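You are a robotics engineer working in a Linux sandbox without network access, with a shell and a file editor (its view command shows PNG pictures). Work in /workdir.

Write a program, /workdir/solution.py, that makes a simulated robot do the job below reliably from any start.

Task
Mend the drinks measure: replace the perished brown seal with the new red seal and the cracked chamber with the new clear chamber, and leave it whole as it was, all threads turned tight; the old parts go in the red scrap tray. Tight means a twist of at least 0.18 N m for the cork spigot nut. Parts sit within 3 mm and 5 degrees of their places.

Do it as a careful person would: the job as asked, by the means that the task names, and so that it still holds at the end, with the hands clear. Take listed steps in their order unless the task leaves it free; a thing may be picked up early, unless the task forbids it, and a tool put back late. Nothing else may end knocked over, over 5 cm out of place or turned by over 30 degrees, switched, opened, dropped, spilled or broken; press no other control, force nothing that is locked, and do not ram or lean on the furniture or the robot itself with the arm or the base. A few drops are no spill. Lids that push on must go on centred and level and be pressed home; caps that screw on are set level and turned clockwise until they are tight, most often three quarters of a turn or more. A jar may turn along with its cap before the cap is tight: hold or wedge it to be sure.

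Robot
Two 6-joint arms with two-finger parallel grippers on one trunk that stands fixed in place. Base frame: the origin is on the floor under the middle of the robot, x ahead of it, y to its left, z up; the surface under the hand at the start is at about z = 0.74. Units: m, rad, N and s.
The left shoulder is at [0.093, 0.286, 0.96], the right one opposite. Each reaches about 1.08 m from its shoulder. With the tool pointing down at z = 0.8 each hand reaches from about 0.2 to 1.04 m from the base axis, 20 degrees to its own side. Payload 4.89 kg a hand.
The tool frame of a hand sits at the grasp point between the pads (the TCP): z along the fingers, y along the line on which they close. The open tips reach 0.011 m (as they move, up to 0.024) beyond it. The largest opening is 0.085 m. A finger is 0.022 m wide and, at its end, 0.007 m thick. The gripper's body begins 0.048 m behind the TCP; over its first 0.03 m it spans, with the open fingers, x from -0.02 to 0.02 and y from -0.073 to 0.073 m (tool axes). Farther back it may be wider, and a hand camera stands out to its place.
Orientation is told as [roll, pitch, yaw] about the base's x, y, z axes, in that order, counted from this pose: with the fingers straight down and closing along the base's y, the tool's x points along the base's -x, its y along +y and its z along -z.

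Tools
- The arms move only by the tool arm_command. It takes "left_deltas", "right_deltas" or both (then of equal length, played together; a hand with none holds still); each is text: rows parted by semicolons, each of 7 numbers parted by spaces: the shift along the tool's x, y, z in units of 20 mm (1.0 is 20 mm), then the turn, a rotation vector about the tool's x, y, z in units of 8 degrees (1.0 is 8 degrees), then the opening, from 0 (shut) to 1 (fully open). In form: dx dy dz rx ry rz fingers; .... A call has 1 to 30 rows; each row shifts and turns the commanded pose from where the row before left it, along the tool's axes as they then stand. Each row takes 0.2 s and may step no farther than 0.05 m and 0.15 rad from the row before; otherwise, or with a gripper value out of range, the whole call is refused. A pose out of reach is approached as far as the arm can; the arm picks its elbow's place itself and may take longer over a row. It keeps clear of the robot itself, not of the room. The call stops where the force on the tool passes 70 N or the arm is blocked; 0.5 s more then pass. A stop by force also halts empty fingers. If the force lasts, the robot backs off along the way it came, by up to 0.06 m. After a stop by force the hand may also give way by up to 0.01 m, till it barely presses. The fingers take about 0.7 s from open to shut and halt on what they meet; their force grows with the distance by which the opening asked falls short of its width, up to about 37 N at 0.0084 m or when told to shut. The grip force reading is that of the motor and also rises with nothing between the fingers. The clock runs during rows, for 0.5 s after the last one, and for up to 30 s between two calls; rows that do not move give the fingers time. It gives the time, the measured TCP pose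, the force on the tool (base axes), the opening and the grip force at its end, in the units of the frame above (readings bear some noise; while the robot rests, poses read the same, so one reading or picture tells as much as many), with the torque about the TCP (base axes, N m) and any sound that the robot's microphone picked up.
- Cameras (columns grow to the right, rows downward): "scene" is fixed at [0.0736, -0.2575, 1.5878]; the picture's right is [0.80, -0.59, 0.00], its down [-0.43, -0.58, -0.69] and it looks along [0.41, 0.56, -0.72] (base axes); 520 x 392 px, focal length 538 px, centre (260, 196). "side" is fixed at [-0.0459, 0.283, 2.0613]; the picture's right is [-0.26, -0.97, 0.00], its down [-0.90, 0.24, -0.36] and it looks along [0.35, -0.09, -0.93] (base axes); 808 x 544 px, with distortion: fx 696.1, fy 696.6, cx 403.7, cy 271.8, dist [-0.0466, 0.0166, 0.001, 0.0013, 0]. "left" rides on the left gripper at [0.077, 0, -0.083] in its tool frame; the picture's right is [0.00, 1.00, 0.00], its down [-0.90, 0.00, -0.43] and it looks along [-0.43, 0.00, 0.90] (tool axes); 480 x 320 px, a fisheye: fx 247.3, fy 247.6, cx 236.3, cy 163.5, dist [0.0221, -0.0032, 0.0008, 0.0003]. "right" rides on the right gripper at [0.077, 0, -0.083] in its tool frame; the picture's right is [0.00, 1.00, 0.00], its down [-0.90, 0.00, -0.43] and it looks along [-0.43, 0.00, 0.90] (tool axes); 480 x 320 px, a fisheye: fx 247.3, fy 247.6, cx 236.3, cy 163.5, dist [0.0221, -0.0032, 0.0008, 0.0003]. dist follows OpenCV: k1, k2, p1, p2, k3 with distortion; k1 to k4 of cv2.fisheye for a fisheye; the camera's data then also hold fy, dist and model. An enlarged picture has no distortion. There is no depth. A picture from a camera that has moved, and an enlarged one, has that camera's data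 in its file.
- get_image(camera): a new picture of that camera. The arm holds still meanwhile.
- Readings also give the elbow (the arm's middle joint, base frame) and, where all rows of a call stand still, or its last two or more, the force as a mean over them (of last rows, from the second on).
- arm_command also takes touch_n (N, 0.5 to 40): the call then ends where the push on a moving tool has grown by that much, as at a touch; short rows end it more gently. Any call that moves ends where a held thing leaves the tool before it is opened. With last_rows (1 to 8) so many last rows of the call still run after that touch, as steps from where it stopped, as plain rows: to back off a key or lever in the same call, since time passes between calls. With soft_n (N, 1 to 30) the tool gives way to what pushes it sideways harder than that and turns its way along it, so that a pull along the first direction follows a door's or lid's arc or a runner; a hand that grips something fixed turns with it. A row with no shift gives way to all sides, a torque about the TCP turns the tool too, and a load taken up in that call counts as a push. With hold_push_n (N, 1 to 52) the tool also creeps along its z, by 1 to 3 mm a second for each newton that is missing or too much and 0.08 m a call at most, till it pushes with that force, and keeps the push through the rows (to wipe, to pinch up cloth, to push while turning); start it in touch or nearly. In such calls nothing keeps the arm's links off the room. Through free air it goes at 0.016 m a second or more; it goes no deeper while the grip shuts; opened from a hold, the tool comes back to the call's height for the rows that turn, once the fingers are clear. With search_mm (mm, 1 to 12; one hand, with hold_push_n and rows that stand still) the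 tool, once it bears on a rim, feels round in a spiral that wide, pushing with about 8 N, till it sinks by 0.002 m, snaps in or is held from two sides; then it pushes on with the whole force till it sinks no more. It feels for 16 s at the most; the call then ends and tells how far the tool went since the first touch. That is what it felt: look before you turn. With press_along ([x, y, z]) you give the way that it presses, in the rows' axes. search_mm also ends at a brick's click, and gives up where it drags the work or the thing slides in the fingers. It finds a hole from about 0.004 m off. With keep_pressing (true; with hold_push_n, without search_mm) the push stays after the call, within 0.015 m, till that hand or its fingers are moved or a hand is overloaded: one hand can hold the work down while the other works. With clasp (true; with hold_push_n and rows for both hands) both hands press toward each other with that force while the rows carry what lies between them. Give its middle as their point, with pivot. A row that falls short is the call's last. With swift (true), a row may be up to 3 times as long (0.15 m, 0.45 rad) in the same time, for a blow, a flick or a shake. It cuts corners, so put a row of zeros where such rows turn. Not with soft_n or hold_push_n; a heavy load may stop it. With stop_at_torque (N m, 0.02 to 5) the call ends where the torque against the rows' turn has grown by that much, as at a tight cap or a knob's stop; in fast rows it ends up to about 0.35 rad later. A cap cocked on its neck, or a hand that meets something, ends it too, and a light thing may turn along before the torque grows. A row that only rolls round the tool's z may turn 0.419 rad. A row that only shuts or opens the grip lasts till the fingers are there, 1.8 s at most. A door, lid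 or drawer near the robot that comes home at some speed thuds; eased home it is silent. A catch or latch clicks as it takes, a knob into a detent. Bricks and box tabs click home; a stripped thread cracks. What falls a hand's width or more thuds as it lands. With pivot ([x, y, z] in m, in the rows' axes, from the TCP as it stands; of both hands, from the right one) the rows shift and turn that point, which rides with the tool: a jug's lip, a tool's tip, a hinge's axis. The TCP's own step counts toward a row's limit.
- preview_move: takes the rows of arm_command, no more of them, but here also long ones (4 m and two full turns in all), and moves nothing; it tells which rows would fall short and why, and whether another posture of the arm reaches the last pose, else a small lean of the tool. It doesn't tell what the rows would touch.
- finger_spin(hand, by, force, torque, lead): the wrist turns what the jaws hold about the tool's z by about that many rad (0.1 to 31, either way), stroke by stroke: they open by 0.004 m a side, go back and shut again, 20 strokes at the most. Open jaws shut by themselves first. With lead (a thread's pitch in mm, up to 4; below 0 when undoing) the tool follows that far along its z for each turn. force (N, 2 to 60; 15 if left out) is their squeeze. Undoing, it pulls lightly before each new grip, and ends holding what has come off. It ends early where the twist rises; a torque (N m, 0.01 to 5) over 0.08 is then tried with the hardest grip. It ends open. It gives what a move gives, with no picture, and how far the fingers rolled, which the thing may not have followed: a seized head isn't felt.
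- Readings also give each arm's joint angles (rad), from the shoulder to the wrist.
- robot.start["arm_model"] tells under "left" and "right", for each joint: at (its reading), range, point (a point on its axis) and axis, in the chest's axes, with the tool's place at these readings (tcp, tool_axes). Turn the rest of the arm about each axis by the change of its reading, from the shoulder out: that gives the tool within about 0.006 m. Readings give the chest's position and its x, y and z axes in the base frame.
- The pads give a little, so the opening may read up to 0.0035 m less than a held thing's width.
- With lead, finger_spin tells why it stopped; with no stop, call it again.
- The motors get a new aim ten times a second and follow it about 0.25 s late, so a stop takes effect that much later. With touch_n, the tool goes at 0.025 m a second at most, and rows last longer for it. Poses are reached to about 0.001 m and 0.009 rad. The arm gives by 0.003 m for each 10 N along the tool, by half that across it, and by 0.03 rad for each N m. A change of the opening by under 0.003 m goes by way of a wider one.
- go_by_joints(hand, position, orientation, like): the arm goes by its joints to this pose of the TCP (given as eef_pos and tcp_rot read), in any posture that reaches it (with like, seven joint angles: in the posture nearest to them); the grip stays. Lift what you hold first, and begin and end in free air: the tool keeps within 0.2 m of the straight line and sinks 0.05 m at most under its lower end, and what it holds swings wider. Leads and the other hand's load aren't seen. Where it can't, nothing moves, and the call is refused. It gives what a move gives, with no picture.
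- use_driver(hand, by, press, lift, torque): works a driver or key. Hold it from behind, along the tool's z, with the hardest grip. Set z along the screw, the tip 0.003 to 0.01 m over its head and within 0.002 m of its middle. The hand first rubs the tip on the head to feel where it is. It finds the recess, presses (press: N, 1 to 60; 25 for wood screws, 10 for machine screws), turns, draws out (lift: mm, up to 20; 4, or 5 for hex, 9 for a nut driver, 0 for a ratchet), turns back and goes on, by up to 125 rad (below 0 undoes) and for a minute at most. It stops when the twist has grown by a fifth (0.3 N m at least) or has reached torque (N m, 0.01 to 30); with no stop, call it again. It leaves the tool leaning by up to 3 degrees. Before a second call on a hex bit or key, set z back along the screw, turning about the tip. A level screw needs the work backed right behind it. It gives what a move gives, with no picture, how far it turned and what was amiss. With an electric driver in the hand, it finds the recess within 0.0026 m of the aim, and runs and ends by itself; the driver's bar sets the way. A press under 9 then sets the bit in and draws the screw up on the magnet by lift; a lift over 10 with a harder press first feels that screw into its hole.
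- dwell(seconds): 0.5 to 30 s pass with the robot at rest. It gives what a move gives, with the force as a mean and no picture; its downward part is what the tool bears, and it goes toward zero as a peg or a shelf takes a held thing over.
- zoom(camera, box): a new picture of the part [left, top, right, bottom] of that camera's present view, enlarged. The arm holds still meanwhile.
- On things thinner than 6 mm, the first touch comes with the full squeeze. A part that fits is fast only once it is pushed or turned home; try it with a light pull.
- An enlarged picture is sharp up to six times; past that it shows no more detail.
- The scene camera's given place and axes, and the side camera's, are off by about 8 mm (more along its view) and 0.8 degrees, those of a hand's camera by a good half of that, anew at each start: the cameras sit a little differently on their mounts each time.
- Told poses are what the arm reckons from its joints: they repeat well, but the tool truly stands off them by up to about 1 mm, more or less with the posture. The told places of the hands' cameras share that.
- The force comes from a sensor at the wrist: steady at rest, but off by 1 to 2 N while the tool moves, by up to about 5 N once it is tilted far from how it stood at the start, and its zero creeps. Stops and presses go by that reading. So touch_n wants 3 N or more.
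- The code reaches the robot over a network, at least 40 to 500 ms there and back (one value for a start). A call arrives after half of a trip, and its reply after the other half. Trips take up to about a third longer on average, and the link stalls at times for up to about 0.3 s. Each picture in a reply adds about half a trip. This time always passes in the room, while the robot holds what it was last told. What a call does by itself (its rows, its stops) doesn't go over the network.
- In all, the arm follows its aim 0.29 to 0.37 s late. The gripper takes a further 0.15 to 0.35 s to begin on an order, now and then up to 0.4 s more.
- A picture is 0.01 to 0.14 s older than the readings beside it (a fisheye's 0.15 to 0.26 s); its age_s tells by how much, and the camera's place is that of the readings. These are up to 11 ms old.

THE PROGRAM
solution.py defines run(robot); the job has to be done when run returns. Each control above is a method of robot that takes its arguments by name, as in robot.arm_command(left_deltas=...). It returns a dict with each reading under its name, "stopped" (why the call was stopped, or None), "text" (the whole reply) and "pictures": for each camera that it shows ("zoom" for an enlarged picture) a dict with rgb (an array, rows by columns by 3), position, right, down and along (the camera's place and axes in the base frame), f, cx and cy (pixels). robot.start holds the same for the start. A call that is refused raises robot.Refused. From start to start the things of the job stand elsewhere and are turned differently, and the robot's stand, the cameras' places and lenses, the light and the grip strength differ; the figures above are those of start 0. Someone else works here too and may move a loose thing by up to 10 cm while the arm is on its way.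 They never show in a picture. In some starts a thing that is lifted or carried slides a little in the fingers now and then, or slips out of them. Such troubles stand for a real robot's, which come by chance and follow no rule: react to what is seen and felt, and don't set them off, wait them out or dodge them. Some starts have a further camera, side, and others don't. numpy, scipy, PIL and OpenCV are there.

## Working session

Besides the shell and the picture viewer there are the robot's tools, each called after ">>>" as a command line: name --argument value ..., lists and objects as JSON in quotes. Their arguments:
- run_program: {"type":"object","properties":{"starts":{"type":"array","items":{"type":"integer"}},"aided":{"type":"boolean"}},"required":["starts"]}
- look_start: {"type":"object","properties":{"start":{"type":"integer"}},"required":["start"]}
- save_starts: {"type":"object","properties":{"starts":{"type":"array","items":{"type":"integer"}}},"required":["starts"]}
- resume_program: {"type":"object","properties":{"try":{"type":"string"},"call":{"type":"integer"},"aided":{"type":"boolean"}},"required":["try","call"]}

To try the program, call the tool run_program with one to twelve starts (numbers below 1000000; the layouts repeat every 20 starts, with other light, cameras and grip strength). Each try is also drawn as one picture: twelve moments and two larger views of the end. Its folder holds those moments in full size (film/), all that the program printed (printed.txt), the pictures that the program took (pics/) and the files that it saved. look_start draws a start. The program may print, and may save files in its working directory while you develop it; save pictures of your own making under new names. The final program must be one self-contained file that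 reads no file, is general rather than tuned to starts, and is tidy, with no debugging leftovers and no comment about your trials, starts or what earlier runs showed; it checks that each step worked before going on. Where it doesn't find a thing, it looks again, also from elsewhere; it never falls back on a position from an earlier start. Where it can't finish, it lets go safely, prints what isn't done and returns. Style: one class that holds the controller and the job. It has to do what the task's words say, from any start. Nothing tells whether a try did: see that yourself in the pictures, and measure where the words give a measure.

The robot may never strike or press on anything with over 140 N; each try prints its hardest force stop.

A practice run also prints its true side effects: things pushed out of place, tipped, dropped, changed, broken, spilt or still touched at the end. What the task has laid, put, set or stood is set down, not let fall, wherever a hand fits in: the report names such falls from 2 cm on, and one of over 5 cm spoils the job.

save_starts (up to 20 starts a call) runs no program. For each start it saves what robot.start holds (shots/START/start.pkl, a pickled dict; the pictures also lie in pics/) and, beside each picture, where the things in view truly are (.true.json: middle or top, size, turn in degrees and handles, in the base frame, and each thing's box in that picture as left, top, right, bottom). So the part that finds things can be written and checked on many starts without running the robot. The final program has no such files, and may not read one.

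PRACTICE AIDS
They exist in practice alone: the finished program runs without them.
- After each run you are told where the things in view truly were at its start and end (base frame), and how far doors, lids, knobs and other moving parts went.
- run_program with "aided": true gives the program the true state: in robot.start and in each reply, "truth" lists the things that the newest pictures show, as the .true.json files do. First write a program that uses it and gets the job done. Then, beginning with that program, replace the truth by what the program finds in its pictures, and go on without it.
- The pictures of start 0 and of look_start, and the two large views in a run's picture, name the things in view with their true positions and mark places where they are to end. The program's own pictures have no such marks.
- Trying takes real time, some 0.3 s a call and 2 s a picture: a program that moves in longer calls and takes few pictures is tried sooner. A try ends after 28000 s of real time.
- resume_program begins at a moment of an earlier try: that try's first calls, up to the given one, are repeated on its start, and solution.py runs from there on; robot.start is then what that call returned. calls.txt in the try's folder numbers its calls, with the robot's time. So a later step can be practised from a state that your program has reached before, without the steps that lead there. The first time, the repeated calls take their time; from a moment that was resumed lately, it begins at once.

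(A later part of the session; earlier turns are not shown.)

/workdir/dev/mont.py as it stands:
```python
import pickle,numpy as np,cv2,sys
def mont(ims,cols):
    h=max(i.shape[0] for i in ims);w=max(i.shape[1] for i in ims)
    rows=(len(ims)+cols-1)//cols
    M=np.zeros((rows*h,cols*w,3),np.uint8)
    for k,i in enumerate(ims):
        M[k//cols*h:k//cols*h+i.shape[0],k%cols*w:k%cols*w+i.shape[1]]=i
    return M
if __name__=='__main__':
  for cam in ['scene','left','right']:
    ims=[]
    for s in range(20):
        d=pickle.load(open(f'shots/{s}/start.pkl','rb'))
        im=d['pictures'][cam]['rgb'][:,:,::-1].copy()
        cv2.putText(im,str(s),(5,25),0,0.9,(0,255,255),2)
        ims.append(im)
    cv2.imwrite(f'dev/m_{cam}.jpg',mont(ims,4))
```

```bash
cd /workdir; ls; ls dev runs | head -80; cat dev/aided1.py; cat dev/e6.py
```

```text
dev
pics
runs
shots
solution.py
start0
dev:
aided1.py
base.py
e1.py
e2.py
e3.py
e4.py
e5.py
e6.py
m_left.jpg
m_right.jpg
m_scene.jpg
mont.py
summ.py
t.jpg
tile.py

runs:
002_start0
003_start0
004_start0
005_start0
006_start0
007_start0
008_start1
008_start2
008_start3
008_start4
008_start5
008_start6
009_start3
010_start10
010_start11
010_start12
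010_start13
010_start14
010_start15
010_start16
010_start17
010_start18
010_start7
010_start8
010_start9
import numpy as np, pickle
from scipy.spatial.transform import Rotation as Rot
R0=np.diag([-1.,1,-1])
def ori(yaw=0,pitch=0): return Rot.from_euler('z',yaw).as_matrix()@Rot.from_euler('y',pitch).as_matrix()@R0
NAMES=dict(nut='cork spigot nut',top='chrome chamber top',oc='cracked chamber',os='perished brown seal',ns='new red seal',nc='new clear chamber',tray='red scrap tray')
class Slip(Exception): pass
class A:
    def __init__(s,robot):
        s.robot=robot; s.r=dict(robot.start); s.op=1.; s.T={}; s.held=None; s.off=None
        s.aim=s.pose(); s.note(s.r,'start'); s.hist=[]
    def pose(s,h='left'):
        return np.array(s.r[h+'_eef_pos']),Rot.from_euler('xyz',s.r[h+'_tcp_rot']).as_matrix()@R0
    def note(s,r,tag):
        s.r.update(r); p,R=s.pose()
        for t in r.get('truth',[]):
            for k,n in NAMES.items():
                if t['name']==n and 'centre' in t:
                    c=np.array(t['centre'])
                    if k==s.held:
                        off=R.T@(c-p)
                        if s.off is not None and (np.linalg.norm(off-s.off[0])>0.0016 or abs(t['tilt']-s.off[1])>1):
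                            print(f"  SLIDE {k} t={s.r['time']} {tag} hand={p} off {np.round(s.off[0],4)}->{np.round(off,4)} tilt {s.off[1]}->{t['tilt']} gap={s.r['left_finger_gap']} c={c}"); s.off=None
                        if s.off is None: s.off=(off,t['tilt'])
                    elif k in s.T and np.linalg.norm(c-s.T[k]['centre'])>0.004:
                        print(f"  MOVED {k} t={s.r['time']} {tag} {s.T[k]['centre']}->{t['centre']} yaw {s.T[k]['yaw']}->{t['yaw']} tilt {t['tilt']} hand {s.lastp}->{p}")
                    s.T[k]=t
        s.lastp=p
    def send(s,rows,tag,**kw):
        txt=';'.join(' '.join(f'{v:.5f}' for v in [*(np.array(d)/0.02),*(np.array(w)/np.radians(8)),o]) for d,w,o in rows)
        r=s.robot.arm_command(left_deltas=txt,**kw); s.note(r,tag)
        if r['stopped'] and 'as was asked' not in r['stopped'] and 'amount asked' not in r['stopped']: print('  STOP',tag,s.r['time'],r['stopped'],s.r['left_eef_pos'])
        if r['stopped'] and 'left the tool' in r['stopped']:
            s.aim=s.pose(); raise Slip()
        return r['stopped']
    def go(s,p,R=None,step=0.04,op=None,tag='go',**kw):
        if op is not None: s.op=op
        p0,Ra=s.aim; R=Ra if R is None else R; p=np.array(p,float)
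        rv=Rot.from_matrix(Ra.T@R).as_rotvec()
        n=int(max(1,np.ceil(np.linalg.norm(p-p0)/step),np.ceil(np.linalg.norm(rv)/0.14)))
        rows=[((Ra@Rot.from_rotvec(rv*i/n).as_matrix()).T@(p-p0)/n,rv/n,s.op) for i in range(n)]
        for i in range(0,n,30):
            st=s.send(rows[i:i+30],tag,**kw)
            if st: break
        m,Rm=s.pose()
        if st and "row's line" in st:
            u=(p-p0)/np.linalg.norm(p-p0); s.aim=(p0+u*np.dot(m-p0,u),Ra)
        elif st: s.aim=(m,Rm)
        else:
            g=0.3 if np.linalg.norm(s.r['left_wrist_force'])<2.5 and np.linalg.norm(p-p0)>0.015 else 0
            s.aim=(p+g*(m-p),R@Rot.from_rotvec(0.7*g*Rot.from_matrix(R.T@Rm).as_rotvec()).as_matrix())
        return st
    def grip(s,op): s.op=op; s.send([((0,0,0),(0,0,0),op)],'grip')
    def roll(s,ang,lead=0,**kw):
        n=int(np.ceil(abs(ang)/0.41))
        st=s.send([((0,0,ang/n/2/np.pi*lead),(0,0,ang/n),s.op)]*n,'roll',**kw)
        p,R=s.aim; s.aim=s.pose() if st else (p+R[:,2]*ang/2/np.pi*lead,R@Rot.from_rotvec([0,0,ang]).as_matrix())
        return st
    def q6(s): return s.r['left_joint angles'][6]
    def c(s,k): return np.array(s.T[k]['centre'])
    def up(s,z=0.94): s.go([*s.aim[0][:2],z],step=0.03,tag='up')
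    def yaw_for(s,xy):
        d=s.M-xy; a=np.arctan2(-d[1],-d[0])
        if np.linalg.norm(d)<0.14 and abs(a)<0.9: return a-np.sign(a)*0.9
        if np.linalg.norm(d)<0.1 and abs(abs(a)-np.pi/2)<0.6: return a-np.sign(a)*0.9
        return 0
    def pick(s,k,dz,yaw=None):
        for i in range(4):
            c=s.c(k); R=ori(s.yaw_for(c[:2]) if yaw is None else yaw)
            s.go([*c[:2],0.94],R,op=0.8,tag='over'); s.robot.get_image(camera='left')
            if np.linalg.norm(s.c(k)-c)>0.003: continue
            for h in ([0.12,0.08,0.04] if c[2]<0.78 else []):
                s.go([*c[:2],c[2]+dz+h],R,tag='hover')
            if np.linalg.norm(s.c(k)-c)>0.003: s.up(); continue
            s.go([*c[:2],c[2]+dz],R,step=0.015,tag='down')
            if np.linalg.norm(s.c(k)-c)>0.003: s.up(); continue
            s.held=k; s.off=None; s.grip(0); print('pick',k,s.r['time'],s.r['left_finger_gap'],s.r['left_grasp_force'],s.T[k]['tilt']); s.up(); return
    def put(s,xy,zc,yaw=0,gap=0.64,pre=0.008):
        R=ori(yaw); s.go([*xy,0.94],R,tag='carry')
        off=s.c(s.held)-s.pose()[0]; p=np.array([*xy,zc])-off
        s.go(p+[0,0,pre],R,step=0.03,tag='lower'); s.go(p-[0,0,0.004],R,step=0.003,touch_n=4,tag='touch')
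        k=s.held; print('put',k,s.r['time'],np.round(s.c(k)-[*xy,zc],4),s.T[k]['tilt'],s.r['left_wrist_force']); s.grip(gap); s.held=None; s.up()
    def free_spot(s,extra):
        best=None
        for x in np.arange(0.3,s.M[0]+0.04,0.01):
            for y in np.arange(-0.0,0.5,0.01):
                p=np.array([x,y]); ok=np.linalg.norm(p-s.M)>0.105 and np.linalg.norm(p-s.c('tray')[:2])>0.14 and all(np.linalg.norm(p-q[:2])>0.08 for q in [s.c('ns'),s.c('nc')]+extra)
                d=np.linalg.norm(p-s.M)
                if ok and (best is None or d<best[0]): best=(d,p)
        return best[1]
    def job(s):
        s.robot.arm_command(right_deltas=';'.join(['0 -2.2 0 0 0 0 1']*7))
        s.M=s.c('nut')[:2]; M=s.M
        s.go([*M,0.98],ori(),op=0.5); s.note(s.robot.get_image(camera='side'),'pic')
        s.roll(s.q6()+2.8); s.go([*M,0.91],step=0.02); s.go([*M,0.888],step=0.002,touch_n=3); print('touch',s.r['left_eef_pos'],s.r['left_finger_gap'])
        s.go(s.aim[0]+[0,0,0.0025]); s.held='nut'
        for i in range(9):
            s.grip(0); s.roll(-5.6,0.00125); f0=s.r['left_wrist_force']; s.go(s.aim[0]+[0,0,0.002]); f=s.r['left_wrist_force']
            print('undo',f0,f,s.T['nut']['foot_top_z'],s.r['left_eef_pos'])
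            if f[2]>-2.5 and i>2: break
            s.go(s.aim[0]-[0,0,0.002]); s.grip(0.45); s.roll(5.6)
        s.up(); s.roll(s.q6())
        p1=s.free_spot([]); s.put(p1,0.7605,s.yaw_for(p1),0.5)
        s.pick('top',0.021,0); p2=s.free_spot([p1]); s.put(p2,0.7475,s.yaw_for(p2))
        for k,dz,zc,sg in (('oc',0.017,0.768,1),('os',0.018,0.751,-1)):
            s.pick(k,dz,0)
            for i in range(2):
                a=np.radians(s.T['tray']['yaw']+90); a=(a+np.pi/2)%np.pi-np.pi/2
                xy=s.c('tray')[:2]+sg*0.03*np.array([np.cos(a),np.sin(a)])
                s.go([*xy,0.94],ori(a),tag='carry')
            s.put(xy,zc,a,0.62)
        s.pick('ns',0.0175); s.put(M,0.813,pre=0.08)
        s.pick('nc',0.017); s.put(M,0.838,pre=0.012)
        s.pick('top',0.021); s.put(M,0.8635,pre=0.028)
        s.pick('nut',0.004); s.go([*M,0.94],ori(),tag='carry'); s.roll(s.q6()-2.8)
        off=s.c('nut')-s.pose()[0]; p=np.array([*M,0.898])-off
        s.go(p+[0,0,0.006],step=0.015); s.go(p-[0,0,0.003],step=0.002,touch_n=3); print('nut on',s.T['nut'],s.r['left_wrist_force'])
        for i in range(9):
            st=s.roll(5.6,0.00125,stop_at_torque=0.1); print('do',s.r['left_wrist_force'],s.r['left_torque'],s.T['nut']['foot_top_z'],s.T['nut']['yaw'],st)
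            if st: break
            s.grip(0.45); s.roll(-5.6); s.grip(0)
        for i in range(12):
            if s.q6()<-2.9: s.grip(0.45); s.roll(-2); s.grip(0)
            s.roll(0.05); print('tight',s.r['left_torque'],s.T['nut']['yaw'],s.r['left_tcp_rot'][2],s.r['text'].split('\n')[-1][:80])
            if abs(s.r['left_torque'][2])>0.3: break
        s.grip(0.6); s.held=None; s.up(1.0)
def run(robot):
    a=A(robot)
    try: a.job()
    except Slip:
        k=a.held; a.held=None
        for i in range(3):
            a.note(robot.dwell(seconds=2),'dwell'); print('after slip',k,a.T[k])
class A2(A):
    def shot(s,tag,P=None,half=60):
        if P is None: r=s.robot.get_image(camera='left'); c=r['pictures']['left']
        else:
            c0=s.robot.start['pictures']['left']; p0=np.array(s.robot.start['left_eef_pos']); Ra=Rot.from_euler('xyz',s.robot.start['left_tcp_rot']).as_matrix()@R0
            p,R=s.pose(); Q=Ra@R.T@(np.array(P)-p)+p0
            v=np.array([c0['right'],c0['down'],c0['along']])@(Q-c0['position']); rr=np.hypot(*v[:2]); th=np.arctan2(rr,v[2])
            u=np.array([c0['cx'],c0['cy']])+c0['f']*th*(1+c0['dist'][0]*th**2)*v[:2]/rr; h=c0['f']*half/np.linalg.norm(v)
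            r=s.robot.zoom(camera='left',box=[int(max(0,u[0]-h)),int(max(0,u[1]-h)),int(min(480,u[0]+h)),int(min(320,u[1]+h))]); c=r['pictures']['zoom']
        s.note(r,'pic'); s.hist.append(dict(tag=tag,pic=c,pose=s.pose(),gap=s.r['left_finger_gap'],T=dict(s.T)))
    def pick(s,k,dz,yaw=None):
        for i in range(4):
            c=s.c(k); R=ori(s.yaw_for(c[:2]) if yaw is None else yaw)
            s.go([*c[:2],0.94],R,op=0.8,tag='over'); s.shot('over_'+k,c,0.05)
            if np.linalg.norm(s.c(k)-c)>0.003: continue
            if c[2]<0.78: s.go([*c[:2],c[2]+dz+0.06],R,tag='hover'); s.shot('hover_'+k,c,0.045)
            if np.linalg.norm(s.c(k)-c)>0.003: s.up(); continue
            s.go([*c[:2],c[2]+dz],R,step=0.015,tag='down')
            if np.linalg.norm(s.c(k)-c)>0.003: s.up(); continue
            s.held=k; s.off=None; s.grip(0); print('pick',k,s.r['time'],s.r['left_finger_gap'],s.r['left_grasp_force'],s.T[k]['tilt']); s.up(); return
    def put(s,xy,zc,yaw=0,gap=0.64,pre=0.008):
        R=ori(yaw); s.go([*xy,0.94],R,tag='carry'); k=s.held
        s.shot('held_'+k,s.c(k),0.042)
        if k in('oc','os'): s.shot('tray_'+k)
        off=s.c(s.held)-s.pose()[0]; p=np.array([*xy,zc])-off
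        s.go(p+[0,0,pre],R,step=0.03,tag='lower'); s.go(p-[0,0,0.004],R,step=0.003,touch_n=4,tag='touch')
        print('put',k,s.r['time'],np.round(s.c(k)-[*xy,zc],4),s.T[k]['tilt'],s.r['left_wrist_force']); s.grip(gap); s.held=None; s.up()
        s.shot('after_'+k,s.c(k),0.05)
    def job(s):
        s.robot.arm_command(right_deltas=';'.join(['0 -2.2 0 0 0 0 1']*7))
        s.M=s.c('nut')[:2]; M=s.M
        for d,yaw,raw in (((-0.08,0,1.06),0,1),((0.02,0.05,1.04),-0.9,1),((0,0,0.96),-1.7,0),((0,0,0.96),0,0),((0,0,0.96),1.7,0),((0.02,-0.05,1.04),0.9,1)):
            s.go(np.array([*M,0])+d,ori(yaw)); s.shot('cal',[*M,0.83],0.085)
            if raw: s.shot('survey')
        s.go([*M,0.98],ori(),op=0.5); s.note(s.robot.get_image(camera='side'),'pic')
        s.roll(s.q6()+2.8); s.go([*M,0.91],step=0.02); s.go([*M,0.888],step=0.002,touch_n=3); print('touch',s.r['left_eef_pos'],s.r['left_finger_gap'])
        s.go(s.aim[0]+[0,0,0.0025])
        for i in range(9):
            s.grip(0); s.roll(-5.6,0.00125); s.go(s.aim[0]+[0,0,0.002]); f=s.r['left_wrist_force']
            if f[2]>-2.5 and i>2: break
            s.go(s.aim[0]-[0,0,0.002]); s.grip(0.45); s.roll(5.6)
        s.held='nut'; s.up(); s.roll(s.q6())
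        p1=s.free_spot([]); s.put(p1,0.7605,s.yaw_for(p1),0.5)
        s.pick('top',0.021,0); p2=s.free_spot([p1]); s.put(p2,0.7475,s.yaw_for(p2))
        for k,dz,zc,sg in (('oc',0.017,0.768,1),('os',0.018,0.751,-1)):
            s.pick(k,dz,0)
            for i in range(2):
                a=np.radians(s.T['tray']['yaw']+90); a=(a+np.pi/2)%np.pi-np.pi/2
                xy=s.c('tray')[:2]+sg*0.03*np.array([np.cos(a),np.sin(a)])
                s.go([*xy,0.94],ori(a),tag='carry')
            s.put(xy,zc,a,0.62)
        s.pick('ns',0.0175); s.put(M,0.813,pre=0.08)
        s.pick('nc',0.017); s.put(M,0.838,pre=0.012)
        s.pick('top',0.021); s.put(M,0.8635,pre=0.028)
        s.pick('nut',0.004); s.go([*M,0.94],ori(),tag='carry'); s.shot('held_nut',s.c('nut'),0.042); s.roll(s.q6()-2.8)
        off=s.c('nut')-s.pose()[0]; p=np.array([*M,0.898])-off
        s.go(p+[0,0,0.006],step=0.015); s.go(p-[0,0,0.003],step=0.002,touch_n=3); s.roll(5.6,0.00125)
        s.grip(0.6); s.held=None; s.up(1.0)
def run(robot):
    import sys
    sys.stdout=open('log.txt','w')
    a=A2(robot)
    try: a.job()
    except Slip:
        k=a.held; a.held=None
        for i in range(2):
            a.note(robot.dwell(seconds=2),'dwell'); print('after slip',k,a.T[k])
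        a.go([a.M[0]-0.08,a.M[1],1.06],ori(),op=1); a.shot('lost_'+k); a.shot('lostz_'+k,a.c(k),0.06)
    pickle.dump(a.hist,open('hist.pkl','wb')); sys.stdout.flush()
```

View /workdir/start0/pics/000_scene.png

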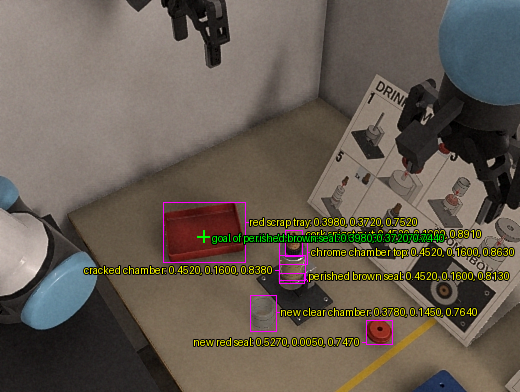

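View /workdir/start0/pics/000_left.png

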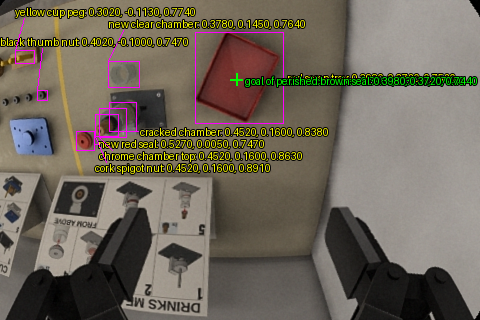

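```bash
cd /workdir; cat dev/tile.py; cat > dev/data.py <<'E'
import pickle, numpy as np, cv2, json, glob
from scipy.spatial.transform import Rotation as Rot
def hist(n): return pickle.load(open(f'/workdir/runs/010_start{n}/hist.pkl','rb'))
def start(n): return pickle.load(open(f'/workdir/shots/{n}/start.pkl','rb'))
def tile(ims,cols,out='/workdir/dev/t.jpg',size=None,labels=None):
    if size is None: size=(max(i.shape[1] for i in ims),max(i.shape[0] for i in ims))
    w,h=size; rows=(len(ims)+cols-1)//cols; M=np.zeros((rows*h,cols*w,3),np.uint8)
    for k,im in enumerate(ims):
        if im.ndim==2: im=np.dstack([im]*3)
        im=np.clip(im,0,255).astype(np.uint8)
        s=min(w/im.shape[1],h/im.shape[0]); im=cv2.resize(im,(int(im.shape[1]*s),int(im.shape[0]*s)),interpolation=cv2.INTER_AREA if s<1 else cv2.INTER_LINEAR).copy()
        if labels: cv2.putText(im,str(labels[k]),(3,14),0,0.45,(255,255,0),1,cv2.LINE_AA)
        M[k//cols*h:k//cols*h+im.shape[0],k%cols*w:k%cols*w+im.shape[1]]=im
    cv2.imwrite(out,M[...,::-1],[cv2.IMWRITE_JPEG_QUALITY,90])
E
python -c "
import sys; sys.path.insert(0,'dev')
from data import *
h=hist(7)
print([e['tag'] for e in h])
tile([e['pic']['rgb'] for e in h[:30]],6,size=(320,300),labels=[e['tag'] for e in h])
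print({k:v for k,v in h[0]['pic'].items() if k!='rgb'})
print({k:v for k,v in h[1]['pic'].items() if k!='rgb'})
print(h[0]['T'])
"
```

```text
import sys,cv2,numpy as np
sys.path.insert(0,'/workdir/dev')
from mont import mont
out,cols,*fs=sys.argv[1:]
ims=[]
for f in fs:
    im=cv2.imread(f)
    s=480/max(im.shape[:2]); 
    if s<1: im=cv2.resize(im,None,fx=s,fy=s,interpolation=cv2.INTER_AREA)
    cv2.putText(im,f.split('/')[-1][:-4],(3,14),0,0.5,(0,255,255),1); ims.append(im)
cv2.imwrite(out,mont(ims,int(cols)))
['cal', 'survey', 'cal', 'survey', 'cal', 'cal', 'cal', 'cal', 'survey', 'held_nut', 'after_nut', 'over_top', 'held_top', 'after_top', 'over_oc', 'held_oc', 'tray_oc', 'after_oc', 'over_os', 'held_os', 'tray_os', 'after_os', 'over_ns', 'hover_ns', 'held_ns', 'after_ns', 'over_nc', 'hover_nc', 'held_nc', 'after_nc', 'over_top', 'hover_top', 'held_top', 'after_top', 'over_nut', 'hover_nut', 'held_nut']
{'position': array([0.3441, 0.2589, 1.1426]), 'right': array([-2.0e-04,  1.0e+00, -1.8e-03]), 'down': array([9.022e-01, 9.000e-04, 4.313e-01]), 'along': array([ 0.4313, -0.0017, -0.9022]), 'f': 945.3, 'cx': 241.0, 'cy': 219.1, 'age_s': 0.183}
{'position': array([0.3442, 0.2591, 1.1426]), 'right': array([-2.0e-04,  1.0e+00, -2.3e-03]), 'down': array([0.9022, 0.0012, 0.4312]), 'along': array([ 0.4312, -0.0021, -0.9022]), 'f': 247.3, 'cx': 236.3, 'cy': 163.5, 'fy': 247.6, 'dist': array([ 0.0221, -0.0032,  0.0008,  0.0003]), 'model': 'fisheye', 'age_s': 0.191}
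{'ns': {'name': 'new red seal', 'centre': [0.519, 0.075, 0.747], 'size': [0.044, 0.044, 0.014], 'yaw': -148.0, 'tilt': 0, 'foot_top_z': [0.74, 0.754]}, 'nc': {'name': 'new clear chamber', 'centre': [0.371, 0.293, 0.764], 'size': [0.044, 0.044, 0.048], 'yaw': -65.0, 'tilt': 0, 'foot_top_z': [0.74, 0.788]}, 'top': {'name': 'chrome chamber top', 'centre': [0.502, 0.26, 0.863], 'size': [0.046, 0.046, 0.015], 'yaw': -90.0, 'tilt': 0, 'foot_top_z': [0.856, 0.871]}, 'nut': {'name': 'cork spigot nut', 'centre': [0.502, 0.26, 0.891], 'size': [0.028, 0.028, 0.041], 'yaw': -90.0, 'tilt': 0, 'foot_top_z': [0.871, 0.912]}, 'os': {'name': 'perished brown seal', 'centre': [0.502, 0.26, 0.813], 'size': [0.044, 0.044, 0.014], 'yaw': -90.0, 'tilt': 0, 'foot_top_z': [0.806, 0.82]}, 'oc': {'name': 'cracked chamber', 'centre': [0.502, 0.26, 0.838], 'size': [0.044, 0.044, 0.048], 'yaw': -90.0, 'tilt': 0, 'foot_top_z': [0.814, 0.862]}, 'tray': {'name': 'red scrap tray', 'centre': [0.523, 0.45, 0.752], 'size': [0.115, 0.15, 0.024], 'yaw': -83.0, 'tilt': 0, 'foot_top_z': [0.74, 0.764]}}
```

View /workdir/dev/t.jpg

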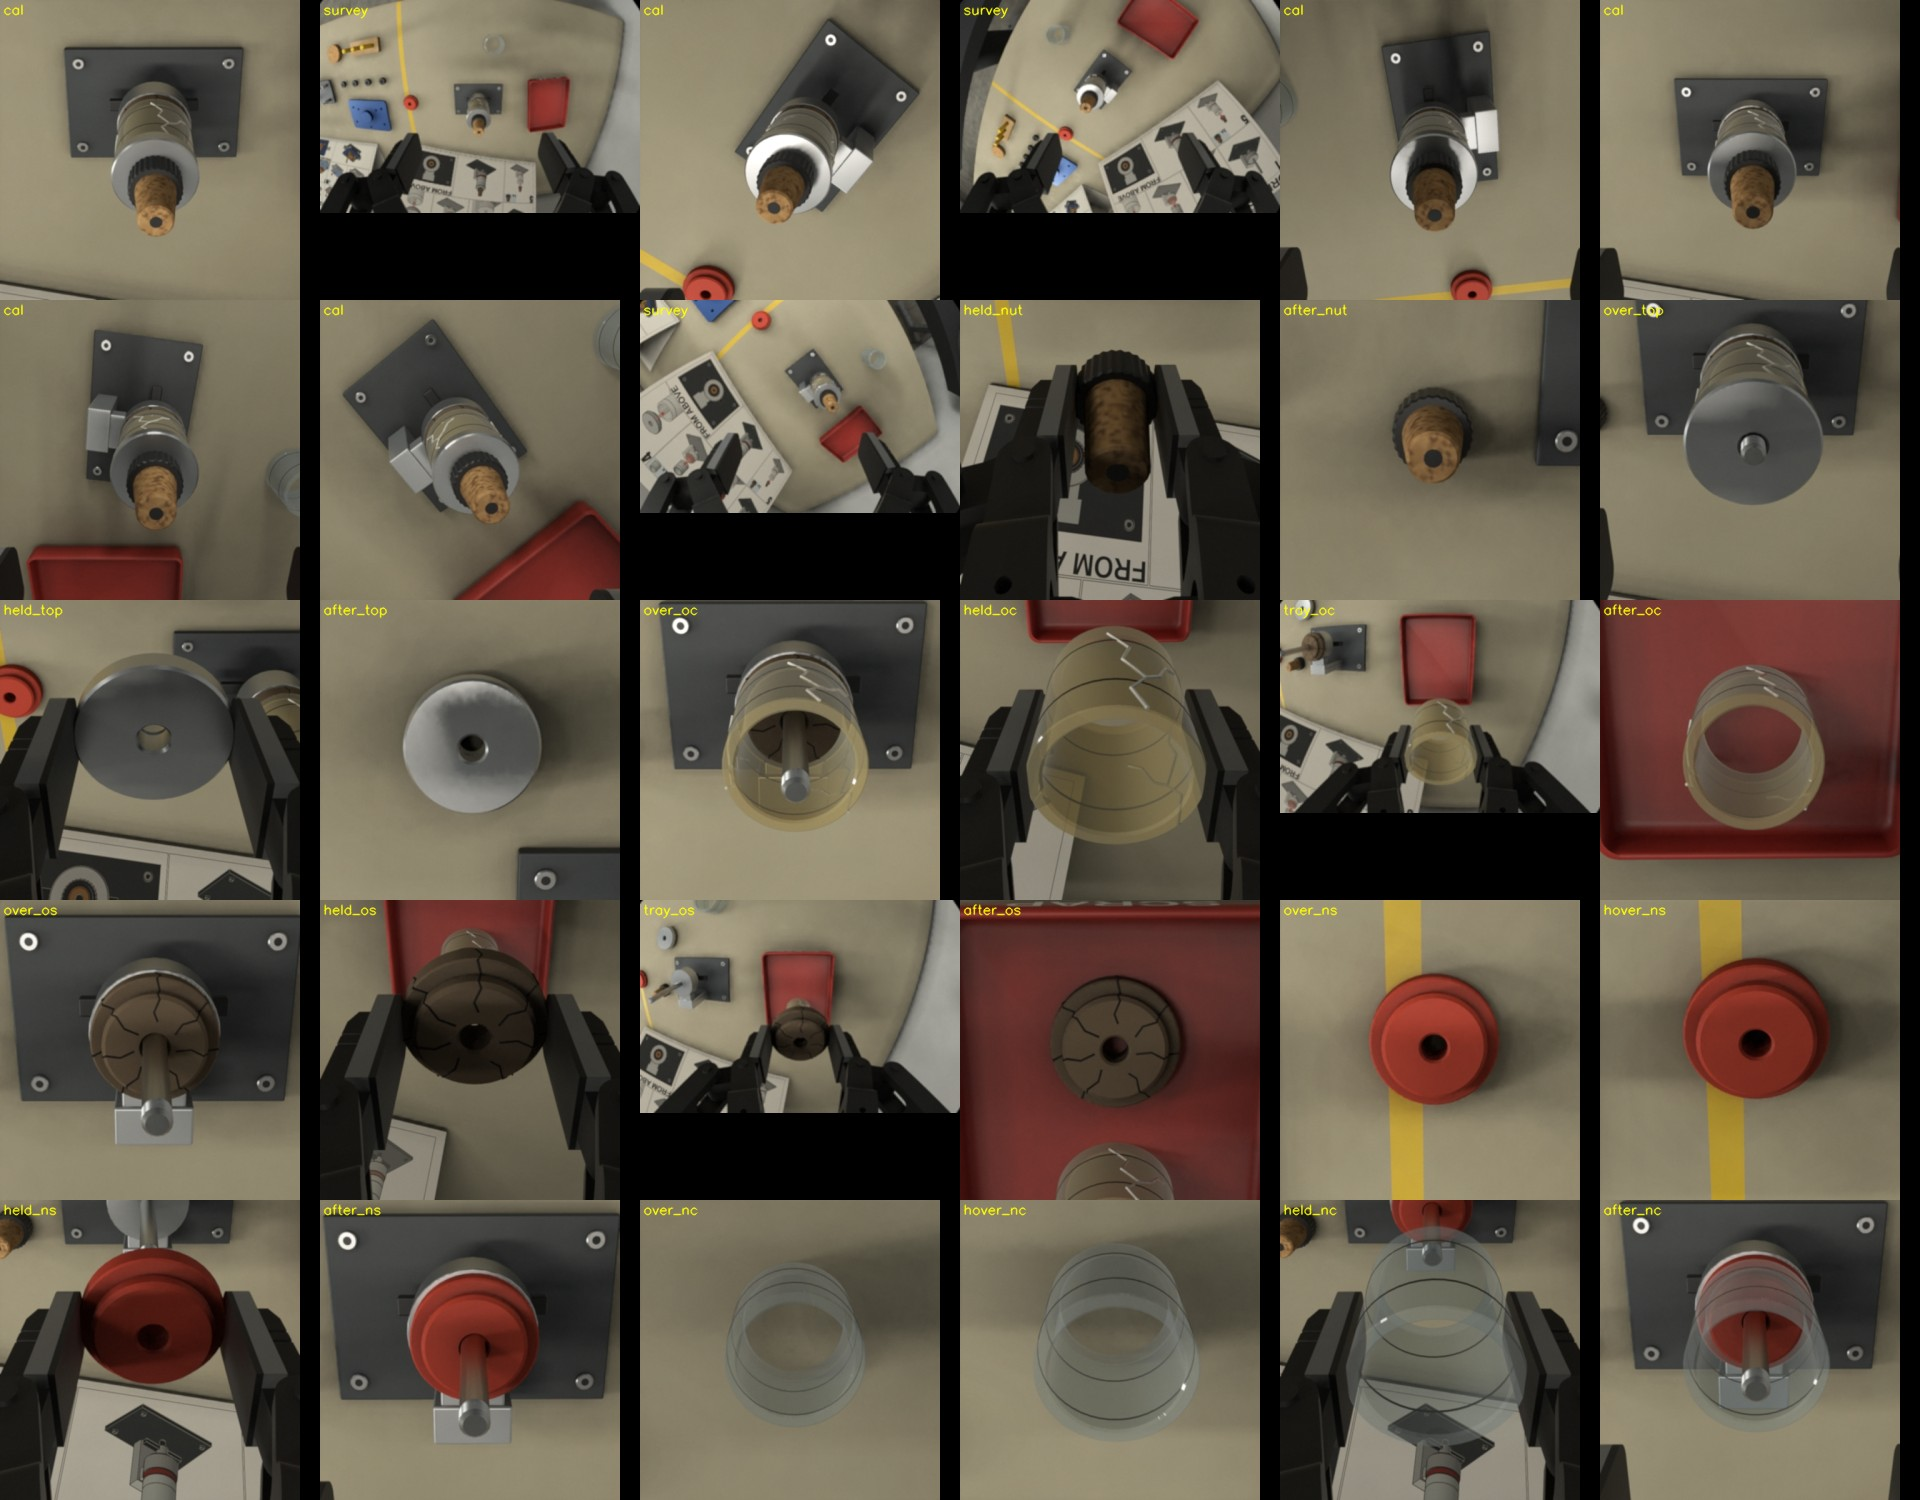

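```bash
cd /workdir; python -c "
import sys; sys.path.insert(0,'dev')
from data import *
ims=[];L=[]
for n in range(7,19):
    h=hist(n); e=[e for e in h if e['tag']=='survey'][0]; ims.append(e['pic']['rgb']); L.append(n)
tile(ims,4,labels=L)
h=hist(9)
s=[[e for e in h if e['tag']==t][0]['pic']['rgb'] for t in ('hover_ns','hover_nc','hover_top','hover_nut','after_ns','held_top','held_nut','after_os')]
tile(s,4,out='dev/t2.jpg')
"
```

```text
(no output)
```

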